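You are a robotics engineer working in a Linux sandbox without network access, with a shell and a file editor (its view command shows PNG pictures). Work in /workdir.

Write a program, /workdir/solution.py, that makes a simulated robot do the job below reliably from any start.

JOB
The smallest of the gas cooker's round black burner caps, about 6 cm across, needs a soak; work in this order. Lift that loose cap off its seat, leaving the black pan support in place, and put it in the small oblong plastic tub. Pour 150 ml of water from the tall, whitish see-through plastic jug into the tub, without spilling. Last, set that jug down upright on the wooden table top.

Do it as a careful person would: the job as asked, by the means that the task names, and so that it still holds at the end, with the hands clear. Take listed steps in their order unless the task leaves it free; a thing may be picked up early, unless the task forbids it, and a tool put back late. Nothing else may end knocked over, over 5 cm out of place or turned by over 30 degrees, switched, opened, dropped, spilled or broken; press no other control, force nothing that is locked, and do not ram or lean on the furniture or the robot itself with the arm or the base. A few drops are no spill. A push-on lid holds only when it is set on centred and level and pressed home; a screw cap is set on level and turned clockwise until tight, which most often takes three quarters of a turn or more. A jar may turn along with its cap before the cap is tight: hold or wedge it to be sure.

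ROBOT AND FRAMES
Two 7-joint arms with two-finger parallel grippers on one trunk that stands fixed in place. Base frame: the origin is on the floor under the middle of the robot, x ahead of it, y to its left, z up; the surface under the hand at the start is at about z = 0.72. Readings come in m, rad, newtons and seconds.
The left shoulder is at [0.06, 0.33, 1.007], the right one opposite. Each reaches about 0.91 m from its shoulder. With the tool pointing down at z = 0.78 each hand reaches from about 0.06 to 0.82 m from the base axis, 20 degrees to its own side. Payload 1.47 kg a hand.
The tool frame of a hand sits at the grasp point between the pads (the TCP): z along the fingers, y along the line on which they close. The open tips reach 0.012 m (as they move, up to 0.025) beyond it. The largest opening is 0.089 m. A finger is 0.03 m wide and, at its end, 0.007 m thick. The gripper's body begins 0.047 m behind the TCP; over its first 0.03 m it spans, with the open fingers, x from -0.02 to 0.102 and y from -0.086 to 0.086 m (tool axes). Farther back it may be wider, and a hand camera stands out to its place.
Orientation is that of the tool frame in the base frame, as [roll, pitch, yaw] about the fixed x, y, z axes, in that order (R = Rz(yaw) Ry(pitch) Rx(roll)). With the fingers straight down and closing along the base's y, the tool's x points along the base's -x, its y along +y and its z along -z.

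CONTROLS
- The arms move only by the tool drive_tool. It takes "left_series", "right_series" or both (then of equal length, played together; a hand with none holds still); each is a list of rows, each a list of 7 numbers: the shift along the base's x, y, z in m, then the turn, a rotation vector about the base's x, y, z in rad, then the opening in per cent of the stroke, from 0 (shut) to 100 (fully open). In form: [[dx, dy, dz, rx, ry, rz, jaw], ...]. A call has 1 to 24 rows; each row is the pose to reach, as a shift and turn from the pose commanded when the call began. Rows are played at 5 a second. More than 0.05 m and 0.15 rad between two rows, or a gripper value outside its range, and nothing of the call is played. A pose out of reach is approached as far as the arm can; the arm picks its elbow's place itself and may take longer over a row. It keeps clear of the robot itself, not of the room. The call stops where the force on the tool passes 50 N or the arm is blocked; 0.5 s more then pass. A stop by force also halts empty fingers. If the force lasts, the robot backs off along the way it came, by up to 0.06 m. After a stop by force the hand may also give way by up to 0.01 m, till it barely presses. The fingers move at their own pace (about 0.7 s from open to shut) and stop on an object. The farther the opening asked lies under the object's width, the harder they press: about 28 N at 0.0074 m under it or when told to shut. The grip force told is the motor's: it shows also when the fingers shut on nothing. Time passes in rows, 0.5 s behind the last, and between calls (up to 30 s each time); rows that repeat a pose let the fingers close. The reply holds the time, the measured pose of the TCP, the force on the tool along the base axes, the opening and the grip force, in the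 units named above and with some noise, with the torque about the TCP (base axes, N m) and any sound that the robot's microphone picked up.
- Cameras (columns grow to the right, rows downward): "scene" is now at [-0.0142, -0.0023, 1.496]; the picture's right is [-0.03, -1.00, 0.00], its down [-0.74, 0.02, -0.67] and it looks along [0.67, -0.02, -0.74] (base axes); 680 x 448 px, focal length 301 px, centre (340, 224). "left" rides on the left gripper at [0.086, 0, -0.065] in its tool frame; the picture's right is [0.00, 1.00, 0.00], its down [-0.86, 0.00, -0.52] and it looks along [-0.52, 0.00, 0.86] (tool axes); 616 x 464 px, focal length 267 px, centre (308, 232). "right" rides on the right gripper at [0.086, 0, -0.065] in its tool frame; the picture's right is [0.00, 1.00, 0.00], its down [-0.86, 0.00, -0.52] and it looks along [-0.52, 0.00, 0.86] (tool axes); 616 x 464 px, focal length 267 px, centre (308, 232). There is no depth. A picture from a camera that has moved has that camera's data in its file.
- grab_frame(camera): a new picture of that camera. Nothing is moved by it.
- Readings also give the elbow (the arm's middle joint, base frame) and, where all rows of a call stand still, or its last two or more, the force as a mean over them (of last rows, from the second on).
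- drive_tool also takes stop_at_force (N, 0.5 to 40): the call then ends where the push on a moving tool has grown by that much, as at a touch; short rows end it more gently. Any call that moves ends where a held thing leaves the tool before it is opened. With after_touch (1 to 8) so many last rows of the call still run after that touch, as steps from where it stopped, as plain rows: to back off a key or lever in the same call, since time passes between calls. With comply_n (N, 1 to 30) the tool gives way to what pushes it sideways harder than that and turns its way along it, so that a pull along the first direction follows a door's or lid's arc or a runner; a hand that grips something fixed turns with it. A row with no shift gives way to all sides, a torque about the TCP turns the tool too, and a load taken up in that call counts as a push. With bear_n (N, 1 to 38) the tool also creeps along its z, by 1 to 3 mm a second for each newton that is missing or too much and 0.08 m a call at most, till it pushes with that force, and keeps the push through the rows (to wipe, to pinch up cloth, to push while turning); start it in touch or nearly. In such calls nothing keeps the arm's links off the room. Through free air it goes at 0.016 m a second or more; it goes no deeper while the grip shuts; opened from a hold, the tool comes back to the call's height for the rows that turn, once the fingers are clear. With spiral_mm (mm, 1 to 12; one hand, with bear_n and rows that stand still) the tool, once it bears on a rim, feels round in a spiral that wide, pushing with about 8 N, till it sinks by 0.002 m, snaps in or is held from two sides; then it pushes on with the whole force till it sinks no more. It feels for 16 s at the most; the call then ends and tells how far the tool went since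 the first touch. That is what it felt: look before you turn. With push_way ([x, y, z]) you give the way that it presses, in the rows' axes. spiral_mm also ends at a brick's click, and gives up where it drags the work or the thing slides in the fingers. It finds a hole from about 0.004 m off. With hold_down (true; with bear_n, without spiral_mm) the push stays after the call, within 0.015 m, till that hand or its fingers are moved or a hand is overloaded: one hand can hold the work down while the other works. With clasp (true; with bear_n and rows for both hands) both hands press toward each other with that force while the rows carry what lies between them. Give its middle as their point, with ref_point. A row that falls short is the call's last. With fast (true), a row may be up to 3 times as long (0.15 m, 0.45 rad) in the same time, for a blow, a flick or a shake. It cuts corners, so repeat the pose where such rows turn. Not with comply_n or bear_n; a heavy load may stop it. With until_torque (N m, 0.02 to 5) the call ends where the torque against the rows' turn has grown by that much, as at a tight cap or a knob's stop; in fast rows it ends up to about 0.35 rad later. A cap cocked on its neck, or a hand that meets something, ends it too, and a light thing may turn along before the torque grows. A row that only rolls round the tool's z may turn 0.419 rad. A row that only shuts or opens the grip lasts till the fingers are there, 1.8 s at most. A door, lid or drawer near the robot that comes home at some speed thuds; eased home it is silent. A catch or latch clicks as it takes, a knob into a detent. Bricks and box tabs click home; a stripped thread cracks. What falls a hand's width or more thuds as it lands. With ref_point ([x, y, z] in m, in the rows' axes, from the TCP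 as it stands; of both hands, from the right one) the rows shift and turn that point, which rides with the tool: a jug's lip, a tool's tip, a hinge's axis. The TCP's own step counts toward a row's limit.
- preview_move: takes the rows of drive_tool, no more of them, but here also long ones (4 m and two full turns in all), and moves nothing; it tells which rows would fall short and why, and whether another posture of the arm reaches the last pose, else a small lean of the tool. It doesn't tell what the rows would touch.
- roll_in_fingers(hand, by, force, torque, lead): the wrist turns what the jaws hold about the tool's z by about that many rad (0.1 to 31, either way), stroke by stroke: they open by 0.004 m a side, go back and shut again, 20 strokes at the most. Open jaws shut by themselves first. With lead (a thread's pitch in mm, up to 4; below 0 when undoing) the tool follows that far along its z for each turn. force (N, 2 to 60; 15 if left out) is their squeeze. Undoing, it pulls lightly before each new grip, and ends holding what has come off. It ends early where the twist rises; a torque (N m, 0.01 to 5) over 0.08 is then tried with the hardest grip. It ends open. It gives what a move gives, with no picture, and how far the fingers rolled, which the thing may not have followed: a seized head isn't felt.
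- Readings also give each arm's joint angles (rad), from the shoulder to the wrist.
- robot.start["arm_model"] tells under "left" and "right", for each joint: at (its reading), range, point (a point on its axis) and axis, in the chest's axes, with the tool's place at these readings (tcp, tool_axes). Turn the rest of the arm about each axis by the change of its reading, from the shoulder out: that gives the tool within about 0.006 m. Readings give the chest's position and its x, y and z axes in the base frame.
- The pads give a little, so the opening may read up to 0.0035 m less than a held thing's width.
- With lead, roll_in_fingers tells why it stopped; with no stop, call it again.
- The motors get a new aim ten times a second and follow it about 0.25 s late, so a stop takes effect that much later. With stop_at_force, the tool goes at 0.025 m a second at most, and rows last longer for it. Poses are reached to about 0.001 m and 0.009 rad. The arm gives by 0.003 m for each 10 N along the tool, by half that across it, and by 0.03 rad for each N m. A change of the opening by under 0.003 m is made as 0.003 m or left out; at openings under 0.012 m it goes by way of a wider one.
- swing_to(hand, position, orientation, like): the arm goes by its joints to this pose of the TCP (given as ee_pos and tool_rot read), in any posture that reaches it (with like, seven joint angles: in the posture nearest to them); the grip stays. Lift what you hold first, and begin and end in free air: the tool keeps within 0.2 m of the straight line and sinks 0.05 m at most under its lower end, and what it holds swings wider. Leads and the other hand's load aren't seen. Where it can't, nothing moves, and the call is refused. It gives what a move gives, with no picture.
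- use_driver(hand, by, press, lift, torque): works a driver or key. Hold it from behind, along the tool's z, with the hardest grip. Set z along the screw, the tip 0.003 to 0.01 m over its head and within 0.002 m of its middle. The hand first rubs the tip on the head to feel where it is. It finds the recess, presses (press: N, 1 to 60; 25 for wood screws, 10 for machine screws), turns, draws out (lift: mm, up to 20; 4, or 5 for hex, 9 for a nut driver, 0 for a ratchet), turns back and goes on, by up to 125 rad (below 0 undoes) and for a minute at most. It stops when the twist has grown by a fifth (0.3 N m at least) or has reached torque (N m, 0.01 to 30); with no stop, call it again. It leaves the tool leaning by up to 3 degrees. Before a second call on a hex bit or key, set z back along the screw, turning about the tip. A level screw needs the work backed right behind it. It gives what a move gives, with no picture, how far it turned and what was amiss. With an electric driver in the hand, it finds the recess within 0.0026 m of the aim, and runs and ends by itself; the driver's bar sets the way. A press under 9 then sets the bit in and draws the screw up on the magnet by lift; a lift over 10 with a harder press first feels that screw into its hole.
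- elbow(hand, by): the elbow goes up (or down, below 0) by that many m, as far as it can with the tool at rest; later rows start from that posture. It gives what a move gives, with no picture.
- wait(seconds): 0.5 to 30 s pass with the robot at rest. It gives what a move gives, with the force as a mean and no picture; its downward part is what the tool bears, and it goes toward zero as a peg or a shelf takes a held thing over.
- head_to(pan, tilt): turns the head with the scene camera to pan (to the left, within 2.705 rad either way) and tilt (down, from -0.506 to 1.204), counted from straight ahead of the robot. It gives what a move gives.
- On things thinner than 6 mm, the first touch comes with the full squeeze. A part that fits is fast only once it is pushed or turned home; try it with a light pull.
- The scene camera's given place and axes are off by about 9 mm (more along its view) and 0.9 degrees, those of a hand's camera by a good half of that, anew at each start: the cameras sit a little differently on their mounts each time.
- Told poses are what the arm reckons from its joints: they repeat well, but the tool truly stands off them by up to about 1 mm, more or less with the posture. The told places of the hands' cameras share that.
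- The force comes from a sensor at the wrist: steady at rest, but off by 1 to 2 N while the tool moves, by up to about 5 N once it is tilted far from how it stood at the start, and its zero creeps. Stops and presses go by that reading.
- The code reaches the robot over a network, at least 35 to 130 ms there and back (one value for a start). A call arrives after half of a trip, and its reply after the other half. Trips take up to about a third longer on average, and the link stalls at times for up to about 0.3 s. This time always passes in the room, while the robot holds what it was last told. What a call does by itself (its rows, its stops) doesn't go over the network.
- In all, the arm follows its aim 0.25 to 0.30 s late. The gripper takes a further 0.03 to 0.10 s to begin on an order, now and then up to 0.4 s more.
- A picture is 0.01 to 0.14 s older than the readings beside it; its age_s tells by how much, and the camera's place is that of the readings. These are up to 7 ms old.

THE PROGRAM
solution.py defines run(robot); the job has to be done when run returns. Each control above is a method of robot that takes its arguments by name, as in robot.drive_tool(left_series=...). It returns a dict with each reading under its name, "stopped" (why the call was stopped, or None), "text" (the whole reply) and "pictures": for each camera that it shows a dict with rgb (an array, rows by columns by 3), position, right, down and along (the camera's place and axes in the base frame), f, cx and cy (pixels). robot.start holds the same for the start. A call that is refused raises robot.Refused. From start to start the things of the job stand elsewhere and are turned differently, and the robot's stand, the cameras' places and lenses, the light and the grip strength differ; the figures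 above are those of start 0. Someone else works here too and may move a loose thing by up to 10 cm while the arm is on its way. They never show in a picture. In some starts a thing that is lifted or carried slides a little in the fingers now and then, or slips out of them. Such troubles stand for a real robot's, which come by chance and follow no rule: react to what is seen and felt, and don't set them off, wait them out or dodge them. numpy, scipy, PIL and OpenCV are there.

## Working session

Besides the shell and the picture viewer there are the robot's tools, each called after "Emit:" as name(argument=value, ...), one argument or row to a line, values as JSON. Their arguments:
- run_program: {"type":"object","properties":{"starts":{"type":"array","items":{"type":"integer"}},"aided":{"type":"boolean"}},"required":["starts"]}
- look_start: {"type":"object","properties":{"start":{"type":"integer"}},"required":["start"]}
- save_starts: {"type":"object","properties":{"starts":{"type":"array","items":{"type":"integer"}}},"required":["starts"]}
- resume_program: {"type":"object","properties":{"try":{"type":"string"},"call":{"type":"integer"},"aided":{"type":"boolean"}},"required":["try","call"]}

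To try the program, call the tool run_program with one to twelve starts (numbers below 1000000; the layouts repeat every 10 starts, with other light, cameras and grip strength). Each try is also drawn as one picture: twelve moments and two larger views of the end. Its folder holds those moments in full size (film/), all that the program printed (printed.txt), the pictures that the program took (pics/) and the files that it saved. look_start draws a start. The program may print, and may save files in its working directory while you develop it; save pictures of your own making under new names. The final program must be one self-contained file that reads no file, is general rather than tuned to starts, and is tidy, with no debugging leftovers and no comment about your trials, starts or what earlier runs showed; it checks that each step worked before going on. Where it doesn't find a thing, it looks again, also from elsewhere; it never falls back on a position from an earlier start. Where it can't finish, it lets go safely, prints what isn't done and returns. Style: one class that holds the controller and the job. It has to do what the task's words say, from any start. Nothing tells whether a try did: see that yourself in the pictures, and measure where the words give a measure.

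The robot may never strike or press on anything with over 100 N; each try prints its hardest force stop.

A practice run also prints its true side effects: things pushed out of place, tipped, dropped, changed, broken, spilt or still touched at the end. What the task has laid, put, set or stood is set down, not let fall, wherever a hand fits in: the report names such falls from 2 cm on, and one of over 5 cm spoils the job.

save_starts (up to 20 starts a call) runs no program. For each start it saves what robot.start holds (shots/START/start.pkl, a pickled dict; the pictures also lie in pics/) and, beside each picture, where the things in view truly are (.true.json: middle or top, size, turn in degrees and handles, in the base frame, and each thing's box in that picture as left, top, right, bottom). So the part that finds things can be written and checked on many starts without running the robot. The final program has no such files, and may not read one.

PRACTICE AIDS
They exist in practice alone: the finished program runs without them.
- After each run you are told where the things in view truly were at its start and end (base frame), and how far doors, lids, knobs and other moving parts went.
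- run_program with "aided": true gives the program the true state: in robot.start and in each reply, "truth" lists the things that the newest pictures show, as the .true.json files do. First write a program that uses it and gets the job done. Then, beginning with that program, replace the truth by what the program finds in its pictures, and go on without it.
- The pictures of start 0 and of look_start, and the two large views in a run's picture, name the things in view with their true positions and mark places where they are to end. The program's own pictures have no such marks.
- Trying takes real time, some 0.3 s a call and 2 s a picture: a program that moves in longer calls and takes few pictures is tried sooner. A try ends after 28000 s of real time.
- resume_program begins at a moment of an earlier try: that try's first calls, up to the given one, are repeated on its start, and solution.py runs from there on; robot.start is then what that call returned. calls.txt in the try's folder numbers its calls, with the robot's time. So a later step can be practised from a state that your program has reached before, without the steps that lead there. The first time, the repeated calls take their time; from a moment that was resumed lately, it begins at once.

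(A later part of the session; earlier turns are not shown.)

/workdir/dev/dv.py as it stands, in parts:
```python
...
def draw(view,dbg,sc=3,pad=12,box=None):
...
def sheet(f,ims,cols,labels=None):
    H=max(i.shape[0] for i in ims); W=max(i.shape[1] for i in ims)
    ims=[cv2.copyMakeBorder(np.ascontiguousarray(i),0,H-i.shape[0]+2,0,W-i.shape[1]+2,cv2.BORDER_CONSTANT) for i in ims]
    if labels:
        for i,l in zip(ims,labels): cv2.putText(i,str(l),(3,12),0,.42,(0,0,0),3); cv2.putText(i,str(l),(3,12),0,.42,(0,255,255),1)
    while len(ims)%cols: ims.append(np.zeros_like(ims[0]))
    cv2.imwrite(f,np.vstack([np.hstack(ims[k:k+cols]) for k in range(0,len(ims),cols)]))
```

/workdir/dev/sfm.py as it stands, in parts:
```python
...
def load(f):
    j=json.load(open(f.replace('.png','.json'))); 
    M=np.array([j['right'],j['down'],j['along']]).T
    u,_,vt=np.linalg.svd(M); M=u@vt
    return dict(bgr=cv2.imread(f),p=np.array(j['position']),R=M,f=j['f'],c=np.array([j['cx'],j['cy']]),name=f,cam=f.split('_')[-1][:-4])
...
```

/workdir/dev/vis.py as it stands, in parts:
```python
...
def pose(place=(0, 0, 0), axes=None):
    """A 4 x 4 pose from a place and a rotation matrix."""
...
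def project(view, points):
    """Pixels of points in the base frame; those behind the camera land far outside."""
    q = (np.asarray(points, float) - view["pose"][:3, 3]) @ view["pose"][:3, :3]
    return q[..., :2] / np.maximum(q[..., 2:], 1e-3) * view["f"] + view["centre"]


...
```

```bash
cd /workdir && cat dev/lib.py && cat dev/e3.py && cat dev/kin.py && cat dev/sfm.py
```

```text
import numpy as np, cv2, pickle, json, time
from scipy.spatial.transform import Rotation as Rot

def unit(v):
    v=np.asarray(v,float); return v/np.linalg.norm(v)
def frame(z,x):
    z=unit(z); x=np.asarray(x,float); x=unit(x-z*(x@z)); return Rot.from_matrix(np.c_[x,np.cross(z,x),z])
CAM=np.array([0.086,0,-0.065]); 
def view_pose(cam_at, target, up):
    """tool pose such that the camera sits at cam_at and looks at target; up ~ tool x"""
    a=unit(np.subtract(target,cam_at)); u=np.asarray(up,float); u=unit(u-a*(u@a))
    z=0.8564*a+0.5164*u; x=-0.5164*a+0.8564*u
    R=frame(z,x); return np.asarray(cam_at)-R.apply(CAM),R

class Dev:
    def __init__(s,robot):
        s.r=robot; s.st=robot.start; s.jaw={h:min(100,100*s.st[h+'_opening']/0.0889) for h in('left','right')}; s.truth={}; s.log=[]
        s.up(robot.start)
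    def up(s,rep):
        s.st=rep
        t=rep.get('truth')
        if t:
            for x in (t['things'] if isinstance(t,dict) else t): s.truth[x['name']]=x
        s.log.append({k:v for k,v in rep.items() if k!='pictures'})
        return rep
    def pose(s,h): return np.array(s.st[h+'_ee_pos']),Rot.from_euler('xyz',s.st[h+'_tool_rot'])
    def move(s,h,p=None,R=None,jaw=None,step=0.04,turn=0.12,**kw):
        p0,R0=s.pose(h); p=p0 if p is None else np.asarray(p,float); R=R0 if R is None else R
        if jaw is not None: s.jaw[h]=jaw
        d=p-p0; w=(R*R0.inv()).as_rotvec()
        n=max(1,int(np.ceil(max(np.linalg.norm(d)/step,np.linalg.norm(w)/turn))))
        done=0
        while done<n:
            k=min(24,n-done)
            rows=[[*map(float,d*i/n),*map(float,w*i/n),s.jaw[h]] for i in range(1,k+1)]
            rep=s.up(s.r.drive_tool(**{h+'_series':rows},**kw)); done+=k
            if rep['stopped']: print('STOP',rep['stopped']); break
        return rep
    def swing(s,h,p,R,like=None):
        kw={} if like is None else dict(like=[float(x) for x in like])
        return s.up(s.r.swing_to(hand=h,position=[float(x) for x in p],orientation=[float(x) for x in R.as_euler('xyz')],**kw))
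    def grip(s,h,jaw):
        s.jaw[h]=jaw
        return s.up(s.r.drive_tool(**{h+'_series':[[0,0,0,0,0,0,jaw]]}))
    def pic(s,c):
        rep=s.r.grab_frame(camera=c)
        t=rep.get('truth')
        if t:
            for x in (t['things'] if isinstance(t,dict) else t): s.truth[x['name']]=x
        return rep['pictures'][c]
    def wait(s,t): return s.up(s.r.wait(seconds=t))
    def show(s,h,tag=''):
        st=s.st
        print(tag,'t',st['clock'],'p',st[h+'_ee_pos'],'r',st[h+'_tool_rot'],'F',st[h+'_contact_force'],'T',st[h+'_torque'],'o',st[h+'_opening'],st[h+'_finger_force'],'q',st[h+'_joint angles'],'stopped',st['stopped'])
LIP=np.array([0.081,0,0.212])
def run(robot):
    d=Dev(robot); T=d.truth; h='left'; d.jaw[h]=0; b=np.radians(10)
    g=np.array([-.099,.008,.14]); Rg=frame([0,-np.cos(b),-np.sin(b)],[0,0,1])
    tub=np.array([0.382,0.004]); hd=-75
    def tool(lip,hd,t):
        R=Rot.from_euler('ZY',[hd,t],degrees=True); return np.asarray(lip)+R.apply(g-LIP),R*Rg
    d.move('right',[0.33,-0.25,1.05])
    pv,Rv=view_pose([0.17,-0.08,0.98],[0.38,0.08,0.82],[0,0,1]); d.swing('right',pv,Rv); d.show('right')
    p,R=d.pose(h); d.move(h,p+[-0.10,0.05,0.0],R,step=0.02)
    lipxy=tub-0.025*np.array([np.cos(np.radians(hd)),np.sin(np.radians(hd))])
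    def z(t):
        a=np.radians(t); return max(0.805,0.745+0.212*np.cos(a)-0.03*np.sin(a)+0.03*np.cos(a))
    d.move(h,*tool([*lipxy,1.02],hd,0),step=0.02,turn=0.06); d.show(h); d.pic('scene'); d.pic('right'); d.pic('left')
    seq=[0,15,30,40,50,55,60,62,64,65,66,67,68,69,70,71,72,73,74,75,76,77,78,80,82,84,86,88,90,94,98,102,90,80,70,60,40,20,0]
    for i,t in enumerate(seq):
        p,R=tool([*lipxy,z(t)+(0.02 if t>90 else 0)],hd,t); d.move(h,p,R,step=0.02,turn=0.05)
        f=[]
        for k in range(3 if 62<t and i<32 else 1):
            d.wait(1.0); f.append(d.st['left_mean force'][2])
        pm,Rm=d.pose(h); RJ=Rm*Rg.inv(); tm=np.degrees(np.arccos(RJ.apply([0,0,1])[2]))
        j=T.get('plastic jug',{})
        print(t,'%.2f'%tm,d.st['clock'],f,d.st['left_mean force'][:2],d.st['left_torque'],d.st['left_opening'],j.get('centre'),j.get('tilt'),j.get('foot_top_z'),[k for k in d.st if 'sound' in k or 'heard' in k])
        if t in(60,68,72,76,84) and i<32: d.pic('right'); d.pic('scene'); d.pic('left')
    print(d.st['text']); print(d.st['truth'])
    d.move(h,*tool([0.40,0.16,0.72+0.212+0.02],hd,0),step=0.02)
    d.move(h,*tool([0.40,0.16,0.72+0.212+0.01],hd,0),step=0.02); d.wait(1); print('before',d.st['clock'],d.st['left_mean force'])
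    d.move(h,*tool([0.40,0.16,0.72+0.212-0.01],hd,0),step=0.003,stop_at_force=1.5); d.show(h)
    d.grip(h,38); d.wait(1); print('after',d.st['clock'],d.st['left_mean force']); d.pic('scene'); print(T['plastic jug'])
    p,R=d.pose(h); d.move(h,p-0.08*R.apply([0,0,1]),R,step=0.02); d.wait(1); print('after',d.st['clock'],d.st['left_mean force']); d.pic('right')
    pickle.dump(d.log,open('log.pkl','wb'))
import numpy as np, pickle
from scipy.spatial.transform import Rotation as Rot
def rod(a,t):
    K=np.array([[0,-a[2],a[1]],[a[2],0,-a[0]],[-a[1],a[0],0]]); return np.eye(3)+np.sin(t)*K+(1-np.cos(t))*K@K
class Arm:
    def __init__(s,st,h):
        m=st['arm_model'][h]; c=np.array(st['chest position'])
        s.at=np.array(m['at']); s.lim=np.array(m['range']); s.pt=np.array(m['point'])+c; s.ax=np.array(m['axis']); s.ax/=np.linalg.norm(s.ax,axis=1,keepdims=True)
        s.tcp=np.array(m['tcp'])+c; s.R=Rot.from_matrix(np.array(m['tool_axes']).T).as_matrix()
    def fk(s,q):
        R=np.eye(3); t=np.zeros(3); P=[];A=[]
        for i in range(7):
            P.append(R@s.pt[i]+t); A.append(R@s.ax[i])
            r=rod(s.ax[i],q[i]-s.at[i]); t=t+R@(s.pt[i]-r@s.pt[i]); R=R@r
        return R@s.tcp+t,R@s.R,np.array(P),np.array(A)
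    def ik(s,p,R,q,it=60):
        q=np.array(q,float)
        for k in range(it):
            x,M,P,A=s.fk(q); e=np.r_[p-x,0.3*Rot.from_matrix(R@M.T).as_rotvec()]
            if np.linalg.norm(e)<2e-4: break
            J=np.vstack([np.cross(A,x-P).T,0.3*A.T])
            n=np.linalg.norm(e); e=e*min(1,0.08/n)
            W=np.ones(7)
            for _ in range(2):
                Jw=J*W; dq=W*(Jw.T@np.linalg.solve(Jw@Jw.T+1e-4*np.eye(6),e))
                out=((q+dq)<s.lim[:,0]+.03)|((q+dq)>s.lim[:,1]-.03)
                if not out.any(): break
                W[out]=0
            q=np.clip(q+dq,s.lim[:,0]+.03,s.lim[:,1]-.03)
        return q,np.linalg.norm(e) if k==it-1 else 0
if __name__=='__main__':
    st=pickle.load(open('shots/0/start.pkl','rb'))
    a=Arm(st,'left'); np.set_printoptions(precision=3,suppress=True)
    print(a.fk([0.572, 0.405, -0.831, 2.367, 1.946, 1.836, -2.845])[0],[0.5511, 0.1906, 0.9755])
    x,M,P,A=a.fk(np.zeros(7)); print(x,M,P,A,sep='\n')
    x,M,P,A=Arm(st,'right').fk(np.zeros(7)); print(x,M,P,A,sep='\n')
import numpy as np, cv2, json, glob, itertools, sys
from scipy.spatial.transform import Rotation as Rot
from scipy.optimize import least_squares
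def load(f):
    j=json.load(open(f.replace('.png','.json'))); 
    M=np.array([j['right'],j['down'],j['along']]).T
    u,_,vt=np.linalg.svd(M); M=u@vt
    return dict(bgr=cv2.imread(f),p=np.array(j['position']),R=M,f=j['f'],c=np.array([j['cx'],j['cy']]),name=f,cam=f.split('_')[-1][:-4])
def fix(v,e):
    w=dict(v); w['p']=v['p']+v['R']@e[:3]; w['R']=v['R']@Rot.from_rotvec(e[3:6]).as_matrix(); return w
def proj(v,P):
    q=(np.asarray(P,float)-v['p'])@v['R']; return q[...,:2]/q[...,2:]*v['f']+v['c']-0.5
def ray(v,uv):
    uv=np.asarray(uv,float); d=np.concatenate([(uv+0.5-v['c'])/v['f'],np.ones(uv.shape[:-1]+(1,))],-1)@v['R'].T
    return d/np.linalg.norm(d,axis=-1,keepdims=True)
def onz(v,uv,z):
    d=ray(v,uv); return v['p']+d*((z-v['p'][2])/d[...,2:])
def tri(vs,uvs):
    A=np.zeros((3,3)); b=np.zeros(3)
    for v,uv in zip(vs,uvs):
        d=ray(v,uv); M=np.eye(3)-np.outer(d,d); A+=M; b+=M@v['p']
    P=np.linalg.solve(A,b); return P,[np.round(proj(v,P)-uv,1) for v,uv in zip(vs,uvs)]
def calibrate(vs,verbose=True):
    sift=cv2.SIFT_create(contrastThreshold=0.015,enable_precise_upscale=True); F=[]
    for v in vs:
        g=cv2.cvtColor(v['bgr'],cv2.COLOR_BGR2GRAY); m=np.full(g.shape,255,np.uint8)
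        if v['cam']!='scene':
            cv2.fillPoly(m,[np.array([[0,420],[170,270],[235,270],[235,464],[0,464]]),np.array([[616,420],[446,270],[381,270],[381,464],[616,464]])],0); m[450:]=0
        k,d=sift.detectAndCompute(g,m); F.append((np.array([x.pt for x in k]),d))
    cams=sorted({v['cam'] for v in vs}); pairs=[]
    def epi(a,b,ua,ub):
        da,db=ray(a,ua),ray(b,ub); t=b['p']-a['p']
        na=np.cross(t,da); nb=np.cross(t,db); s=(na*db).sum(1)
        return s/np.sqrt((na**2).sum(1)+(nb**2).sum(1))*267
    for i,j in itertools.combinations(range(len(vs)),2):
        if np.linalg.norm(vs[i]['p']-vs[j]['p'])<0.03: continue
        ms=[m for m,n in cv2.BFMatcher().knnMatch(F[i][1],F[j][1],k=2) if m.distance<0.72*n.distance]
        if len(ms)<6: continue
        ua=F[i][0][[m.queryIdx for m in ms]]; ub=F[j][0][[m.trainIdx for m in ms]]
        ok=np.abs(epi(vs[i],vs[j],ua,ub))<10
        if ok.sum()>=6: pairs.append((i,j,ua[ok],ub[ok]))
    def res(x):
        ws=[fix(v,x[6*cams.index(v['cam']):][:6]) for v in vs]
        return np.concatenate([epi(ws[i],ws[j],a,b) for i,j,a,b in pairs]+[0.3*x/np.tile([.004]*3+[.007]*3,len(cams))])
    x=np.zeros(6*len(cams))
    for s in (3,1,0.5): r=least_squares(res,x,loss='cauchy',f_scale=s,x_scale=0.005); x=r.x
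    if verbose:
        sd=np.sqrt(np.diag(np.linalg.inv(r.jac.T@r.jac)))*0.4
        print('pairs',len(pairs),'n',len(r.fun),'med',np.median(np.abs(r.fun)))
        for k,c in enumerate(cams): print(c,np.round(x[6*k:6*k+6]*1000,1),'sd',np.round(sd[6*k:6*k+6]*1000,1))
    return {c:x[6*k:6*k+6] for k,c in enumerate(cams)}
if __name__=='__main__':
    vs=[load(f) for f in sorted(glob.glob(sys.argv[1]+'/pics/*.png'))]
    e=calibrate(vs); json.dump({k:list(v) for k,v in e.items()},open(sys.argv[1].rstrip('/').replace('runs/','dev/cal_')+'.json','w'))
```

```bash
cd /workdir && python3 dev/t_fing.py; ls runs/*/pics shots/0 shots/0/pics; cat shots/0/pics/000_scene.true.json | head -c 5000
```

```text
[[-0.     -0.8564 -0.5164  0.0876]
 [ 1.     -0.0004  0.0009  0.    ]
 [-0.0009 -0.5164  0.8564 -0.0635]
 [ 0.      0.      0.      1.    ]]
[ 0.0868  0.0011 -0.0636] [-0.5191 -0.0017  0.8547] 0.0889
[ 0.0863  0.0002 -0.0636] [-0.5187 -0.0009  0.855 ] 0.0889
[ 0.0847 -0.0008 -0.0638] [-0.5161  0.0004  0.8564] 0.0887
[ 0.0866 -0.0007 -0.0634] [-0.5181 -0.0009  0.8553] 0.0887
[ 0.0874 -0.0004 -0.064 ] [-0.5175  0.001   0.8556] 0.0888
[ 0.0866  0.0009 -0.0636] [-0.5162  0.001   0.8564] 0.0888
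left tip_in [ 0.0117 -0.0445  0.0101] [0.0093 0.0445 0.0121]
left far_tip [-0.0138 -0.0445  0.0093] [-0.0162  0.0445  0.0107]
left far_back [-0.0135 -0.0445 -0.0262] [-0.0171  0.0445 -0.025 ]
left near_back [ 0.0146 -0.0445 -0.0257] [ 0.0121  0.0445 -0.0246]
left tip_out [ 0.0151 -0.0515  0.0089] [0.0133 0.0515 0.01  ]
left out_back [ 0.0153 -0.0515 -0.0281] [ 0.0128  0.0515 -0.0274]
left knuck [ 0.0125 -0.055  -0.0279] [ 0.0094  0.055  -0.0268]
left screw [ 0.0131 -0.0555 -0.0343] [ 0.0101  0.0555 -0.0338]
right tip_in [ 0.0147 -0.0445  0.0097] [0.0132 0.0445 0.0107]
right far_tip [-0.012  -0.0445  0.0096] [-0.013   0.0445  0.0103]
right far_back [-0.012  -0.0445 -0.026 ] [-0.0135  0.0445 -0.0258]
right tip_out [ 0.0163 -0.0515  0.0099] [0.0157 0.0515 0.0101]
right screw [ 0.0145 -0.0555 -0.0342] [ 0.0136  0.0555 -0.0338]
runs/002_start0/pics:
000_left.json
000_left.png
000_right.json
000_right.png
000_scene.json
000_scene.png
018_right.json
018_right.png
020_right.json
020_right.png
023_right.json
023_right.png
025_right.json
025_right.png
029_right.json
029_right.png
031_right.json
031_right.png
035_scene.json
035_scene.png
037_left.json
037_left.png
040_left.json
040_left.png
042_left.json
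042_left.png
043_scene.json
043_scene.png

runs/003_start0/pics:
000_left.json
000_left.png
000_right.json
000_right.png
000_scene.json
000_scene.png
003_right.json
003_right.png
006_right.json
006_right.png
008_right.json
008_right.png
010_right.json
010_right.png
013_right.json
013_right.png
015_right.json
015_right.png
016_scene.json
016_scene.png
019_right.json
019_right.png
029_right.json
029_right.png
035_right.json
035_right.png
039_right.json
039_right.png
041_right.json
041_right.png
045_right.json
045_right.png
048_right.json
048_right.png
052_left.json
052_left.png
054_left.json
054_left.png
058_left.json
058_left.png
059_right.json
059_right.png
063_left.json
063_left.png
069_left.json
069_left.png
070_right.json
070_right.png
071_scene.json
071_scene.png
087_scene.json
087_scene.png

runs/004_start0/pics:
070_left.json
070_left.png
078_scene.json
078_scene.png
079_right.json
079_right.png
080_left.json
080_left.png
098_right.json
098_right.png
099_scene.json
099_scene.png
100_left.json
100_left.png
127_right.json
127_right.png
128_scene.json
128_scene.png
129_left.json
129_left.png
148_right.json
148_right.png
149_scene.json
149_scene.png
150_left.json
150_left.png
169_right.json
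169_right.png
170_scene.json
170_scene.png
171_left.json
171_left.png
194_right.json
194_right.png
195_scene.json
195_scene.png
196_left.json
196_left.png
245_scene.json
245_scene.png
248_right.json
248_right.png

shots/0:
pics
start.pkl

shots/0/pics:
000_left.json
000_left.png
000_left.true.json
000_right.json
000_right.png
000_right.true.json
000_scene.json
000_scene.png
000_scene.true.json
{"time_s": 0.0, "things": [{"name": "small burner cap", "centre": [0.701, -0.112, 0.83], "size": [0.064, 0.064, 0.011], "yaw": 180.0, "tilt": 0, "foot_top_z": [0.825, 0.836], "box": [358, 195, 378, 209]}, {"name": "clear plastic tub", "centre": [0.382, 0.004, 0.741], "size": [0.112, 0.166, 0.042], "yaw": 163.0, "tilt": 0, "foot_top_z": [0.72, 0.762], "box": [298, 279, 369, 332]}, {"name": "plastic jug", "centre": [0.62, 0.027, 0.937], "size": [0.192, 0.124, 0.212], "yaw": -4.0, "tilt": 0, "foot_top_z": [0.831, 1.043], "box": [297, 142, 346, 230]}, {"name": "back left ring knob", "centre": [0.567, 0.085, 0.767], "handles": [[0.559, 0.085, 0.767]], "moves": "turns", "axis": [-1.0, 0.0, 0.0], "pivot": [0.578, 0.085, 0.767], "now": 0.0, "shut_open": [0.0, 160.0], "box": [300, 242, 312, 256]}, {"name": "front left ring knob", "centre": [0.567, 0.195, 0.767], "handles": [[0.559, 0.195, 0.767]], "moves": "turns", "axis": [-1.0, 0.0, 0.0], "pivot": [0.578, 0.195, 0.767], "now": 0.0, "shut_open": [0.0, 160.0], "box": [264, 243, 277, 257]}, {"name": "back right ring knob", "centre": [0.567, -0.05, 0.767], "handles": [[0.559, -0.05, 0.767]], "moves": "turns", "axis": [-1.0, 0.0, 0.0], "pivot": [0.578, -0.05, 0.767], "now": 0.0, "shut_open": [0.0, 160.0], "box": [344, 241, 356, 255]}, {"name": "large burner cap", "centre": [0.708, 0.151, 0.83], "size": [0.104, 0.104, 0.011], "yaw": 180.0, "tilt":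 0, "foot_top_z": [0.825, 0.836], "box": [273, 193, 298, 214]}, {"name": "front right ring knob", "centre": [0.567, -0.16, 0.767], "handles": [[0.559, -0.16, 0.767]], "moves": "turns", "axis": [-1.0, 0.0, 0.0], "pivot": [0.578, -0.16, 0.767], "now": 0.0, "shut_open": [0.0, 160.0], "box": [379, 240, 392, 254]}]}
```

View /workdir/dev/c2.png

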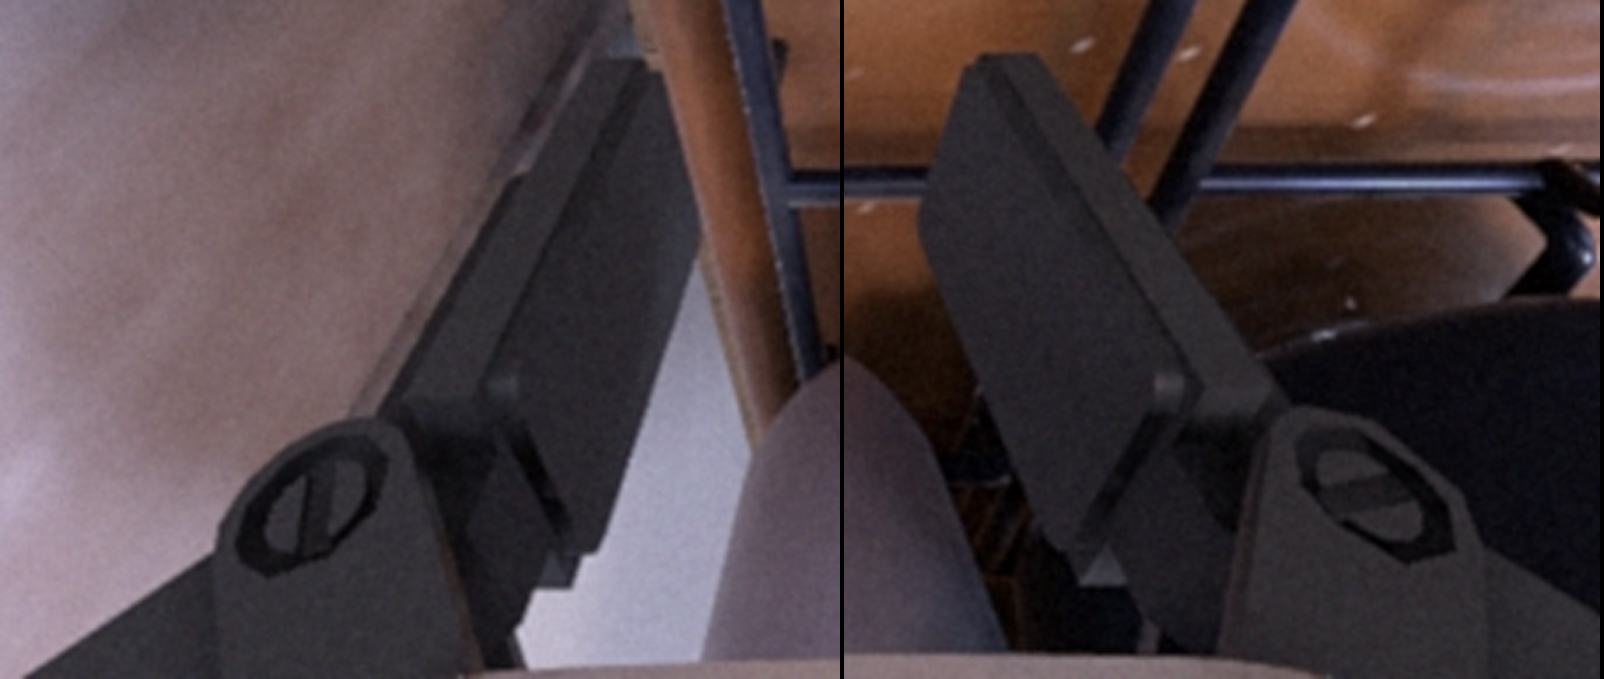

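View /workdir/dev/m0.png

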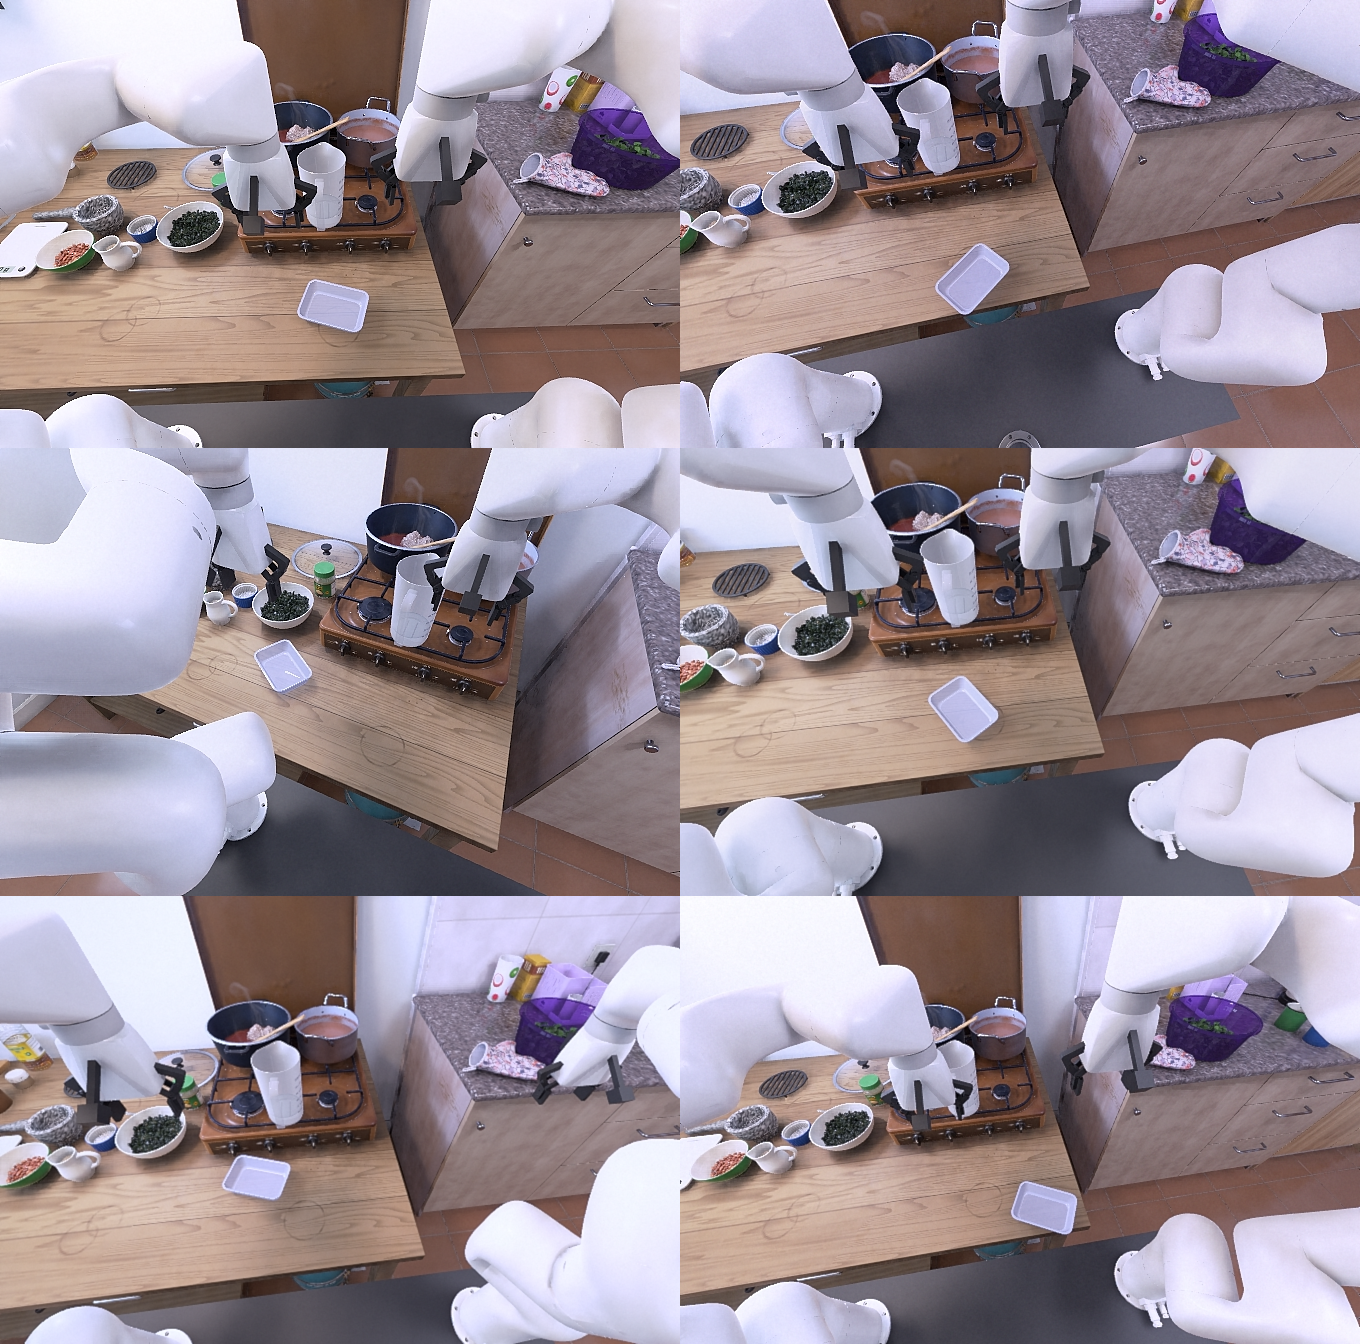

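```bash
cd /workdir && cat dev/mont.py dev/e2.py && python3 dev/mont.py dev/m.png 3 0.85 runs/003_start0/pics/{003,008,013,019,035,039}_right.png runs/003_start0/pics/{052,054,058,063,069}_left.png runs/003_start0/pics/070_right.png
```

```text
import sys, cv2, numpy as np, os
out=sys.argv[1]; cols=int(sys.argv[2]); sc=float(sys.argv[3]); fs=sys.argv[4:]
ims=[]
for f in fs:
    im=cv2.imread(f); im=cv2.resize(im,None,fx=sc,fy=sc,interpolation=cv2.INTER_AREA if sc<1 else cv2.INTER_CUBIC)
    lab='/'.join([p for p in f.split('/') if p not in('runs','pics','shots','film')][-2:])
    cv2.putText(im,lab,(3,12),cv2.FONT_HERSHEY_SIMPLEX,0.4,(0,255,255),1); ims.append(im)
H=max(i.shape[0] for i in ims); W=max(i.shape[1] for i in ims)
ims=[cv2.copyMakeBorder(i,0,H-i.shape[0],0,W-i.shape[1],cv2.BORDER_CONSTANT) for i in ims]
while len(ims)%cols: ims.append(np.zeros_like(ims[0]))
cv2.imwrite(out,np.vstack([np.hstack(ims[k:k+cols]) for k in range(0,len(ims),cols)]))
def dn(deg): a=np.radians(deg); return frame([0,0,-1],[np.cos(a),np.sin(a),0])
def roll(d,h,ang):
    n=int(abs(ang)/0.4)+1
    d.up(d.r.drive_tool(**{h+'_series':[[0,0,0,0,0,ang*i/n,d.jaw[h]] for i in range(1,n+1)]}))
def run(robot):
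    d=Dev(robot); T=d.truth
    C=np.array(T['small burner cap']['centre']); tub=np.array(T['clear plastic tub']['centre']); ty=T['clear plastic tub']['yaw']
    d.move('left',[0.33,0.35,1.08])
    h='right'
    d.move(h,[0.45,-0.2,1.1],dn(180)); d.pic(h)
    roll(d,h,-np.radians(110)); d.pic(h); roll(d,h,-np.radians(115)); d.show(h); d.pic(h)
    d.move(h,[C[0]-0.05,C[1]-0.03,1.1],dn(-45)); d.show(h); d.pic(h)
    d.move(h,[C[0],C[1],0.97],dn(-45)); d.show(h); d.pic(h)
    d.move(h,[C[0],C[1],0.90],dn(-45)); d.show(h); d.pic(h); d.pic('scene')
    d.move(h,[C[0],C[1],0.875],dn(-45),jaw=0); d.grip(h,0); d.show(h); d.pic(h)
    rep=d.move(h,[C[0],C[1],0.85],dn(-45),step=0.002,stop_at_force=2); d.show(h,'touch'); 
    d.move(h,[C[0],C[1],0.875],dn(-45)); d.grip(h,76); d.show(h)
    rep=d.move(h,[C[0],C[1],0.825],dn(-45),step=0.003,stop_at_force=2); d.show(h,'touch base'); 
    d.move(h,[C[0],C[1],0.875],dn(-45)); d.grip(h,92)
    rep=d.move(h,[C[0],C[1],0.845],dn(-45),step=0.004,stop_at_force=3); d.show(h,'down'); d.pic(h)
    d.grip(h,0); d.show(h,'grip'); d.wait(1); print(d.st['right_mean force'])
    d.move(h,[C[0],C[1],0.875],dn(-45),step=0.005,stop_at_force=10); d.show(h,'lift'); d.wait(1); print(d.st['right_mean force']); d.pic(h); print(T['small burner cap'])
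    d.move(h,[C[0]-0.05,C[1]-0.04,0.89]); d.move(h,[0.5,C[1]-0.04,0.89]); d.show(h); d.pic(h)
    d.move(h,[tub[0],tub[1],0.85],dn(ty-180)); d.show(h); d.pic(h); print(T['small burner cap'])
    d.move(h,[tub[0],tub[1],0.765]); rep=d.move(h,[tub[0],tub[1],0.73],step=0.003,stop_at_force=3); d.show(h,'tub touch'); d.pic(h); print(T['small burner cap'])
    d.grip(h,85); d.show(h); d.move(h,[tub[0],tub[1],0.88]); d.pic(h); print(T['small burner cap'],T['clear plastic tub'])
    d.move(h,[0.33,-0.33,1.0]);
    h='left'
    RJ=Rot.from_euler('z',-4,degrees=True); O=np.array([.635,.026,.831]); b=np.radians(10)
    g=np.array([-.103,.008,.14]); Rg=frame([0,-np.cos(b),-np.sin(b)],[0,0,1]); R=RJ*Rg; p=O+RJ.apply(g); z=R.apply([0,0,1])
    d.move(h,p-0.15*z,R); d.show(h); d.pic(h)
    d.move(h,p-0.07*z,R,jaw=38); d.show(h); d.pic(h)
    pv,Rv=view_pose([0.40,-0.15,1.12],[0.54,0.04,0.96],[0,0,1]); d.swing('right',pv,Rv); d.show('right')
    d.move(h,p,R,step=0.005,stop_at_force=2.5); d.show(h); d.pic(h); d.pic('right'); print(T['plastic jug'])
    d.wait(1.5); print('zero',d.st['left_mean force'])
    d.grip(h,0); d.show(h,'grip'); d.pic(h); print(T['plastic jug'])
    d.move(h,p+[0,0,0.03],R,step=0.005); d.show(h,'lift'); 
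    for i in range(3): d.wait(1.5); print('w',d.st['left_mean force'],d.st['left_torque'])
    d.pic(h); d.pic('right'); d.pic('scene'); print(T['plastic jug']); print(T.keys())
    for i in range(10): d.wait(3); print('w',d.st['clock'],d.st['left_mean force'],d.st['left_torque'],d.st['right_mean force'])
    d.pic('scene');print(T['plastic jug'])
```

View /workdir/dev/m.png

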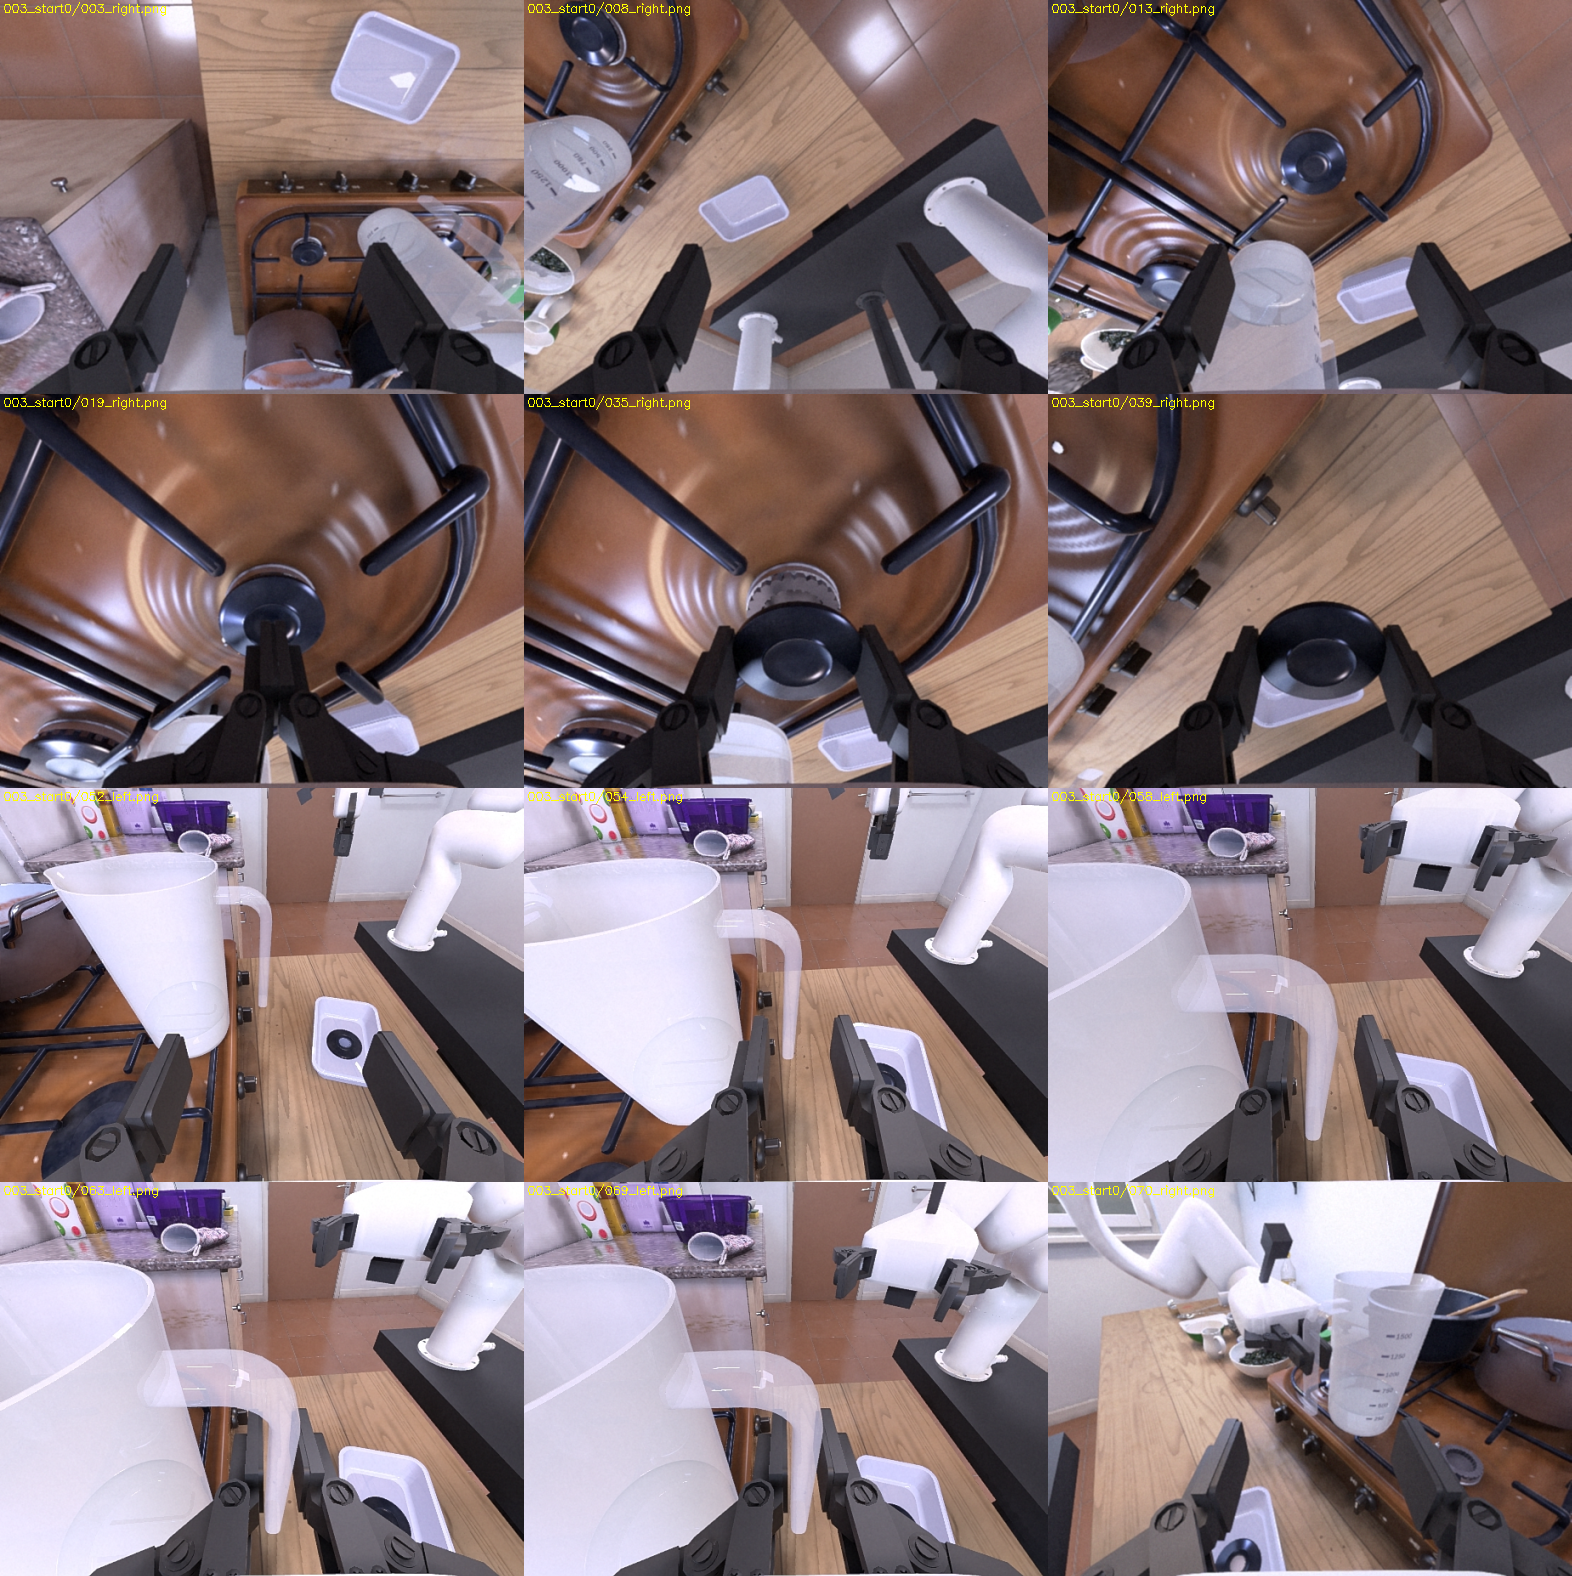

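```bash
cd /workdir && cat > dev/t_fing2.py <<'EOF'
from dv import *; from vis import *
from scipy.optimize import least_squares
def mk(pic,P):
    rgb=pic['rgb'].astype(np.float32); clear=np.zeros(rgb.shape[:2],np.float32); clear[3:-3,3:-3]=1
    return dict(rgb=rgb,pose=P,f=pic['f'],centre=np.array([pic['cx'],pic['cy']])-.5,clear=clear,red=cv2.GaussianBlur(rgb[...,0],(0,0),.7))
def reach(o): return np.sqrt(0.055**2-(0.003+o/2)**2)-np.sqrt(0.055**2-(0.003+0.0889/2)**2)
M0=np.array([.0135,.0105,-.026,.0157,.0100,.002,.007,.0,.0])
def parts(o,m):
    dz=reach(o); out=[]
    for s in(-1,1):
        out.append(box([-m[0],m[0]],[s*(o/2+m[7]),s*(o/2+m[5])],[m[2]+dz,m[1]+dz]))
        out.append(box([-m[3],m[3]],[s*(o/2+m[5]),s*(o/2+m[6])],[-.028+dz,m[4]+dz]))
    return out
def blocks(o):
    dz=reach(o)
    return [box([-.018,.018],[s*(o/2+.002),s*(o/2+.02)],[-.07+dz,-.0235+dz]) for s in(-1,1)]
def mask(v,o):
    for b in blocks(o): cv2.fillConvexPoly(v['clear'],cv2.convexHull(project(v,b).astype(np.int32)),0)
if __name__=='__main__':
  ims=[];labs=[]
  for i in range(8):
    s=pickle.load(open(f'shots/{i}/start.pkl','rb'))
    for h in('left','right'):
        pic=s['pictures'][h];T=pose(s[h+'_ee_pos'],Rotation.from_euler('xyz',s[h+'_tool_rot']).as_matrix())
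        M=np.linalg.inv(T)@pose(pic['position'],np.c_[pic['right'],pic['down'],pic['along']])
        v=mk(pic,M); o=s[h+'_opening']; dbg={}
        v['clear'][425:]=0
        P,q,vis=fit([v],parts(o,M0),np.eye(4),[.004]*3+[.007]*3,'red',-1,reaches=(25,20,12,8,5,3,2,2),pivot=M[:3,3],dbg=dbg)
        E=np.linalg.inv(M)@np.linalg.inv(P)@M
        e=np.r_[E[:3,3],Rotation.from_matrix(E[:3,:3]).as_rotvec()]*1000
        print(i,h,e.round(1),round(q,2),round(vis,2),pic['f'])
        ims.append(draw(v,dbg,sc=1.5)); labs.append(f'{i}{h} {q:.2f}')
  sheet('dev/c.png',ims,3,labs)
EOF
python3 dev/t_fing2.py
```

```text
0 left [-7.7  3.  -2.1  1.5  4.3  4.8] 0.54 0.86 266.7
0 right [-5.5  2.6 -2.8  0.7 -1.7  1.2] 0.44 0.86 266.7
1 left [ 0.9  5.5  3.3 -0.9 -1.8 -6.7] 0.36 0.85 266.7
1 right [-1.3 -1.7  2.  -1.8 -0.6 -4. ] 0.58 0.75 266.7
2 left [-3.1 -1.6 -2.2  0.7 -3.1 -5.7] 0.46 0.81 266.7
2 right [ 4.5 -2.3  4.8  2.4 -2.  -7.7] 0.53 0.7 266.7
3 left [-1.5  4.3  1.7 -1.3  2.  -0.1] 0.44 0.85 266.7
3 right [ 2.7 -2.   1.4  0.1 -0.3 -7.4] 0.38 0.75 266.7
4 left [ 6.1 -2.1 -3.3  0.3  3.2  1.2] 0.29 0.81 266.7
4 right [-0.9 -0.4 -5.8 -0.7 -2.7 -3.5] 0.44 0.85 266.7
5 left [-0.2  0.2  0.7  2.1 -2.5 -1.4] 0.51 0.79 266.7
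5 right [-4.5  1.6  2.5  3.6 -0.  -0.6] 0.53 0.79 266.7
6 left [ 1.8  0.9 -3.8  0.3 -0.3 -5.3] 0.44 0.85 266.7
6 right [ 0.7  1.7  1.7 -1.8  2.3  0.3] 0.44 0.81 266.7
7 left [ 1.2  4.5  2.8  0.3 -1.1 -5. ] 0.38 0.83 266.7
7 right [-4.1  4.3  1.2  2.2  6.2 11.8] 0.47 0.86 266.7
```

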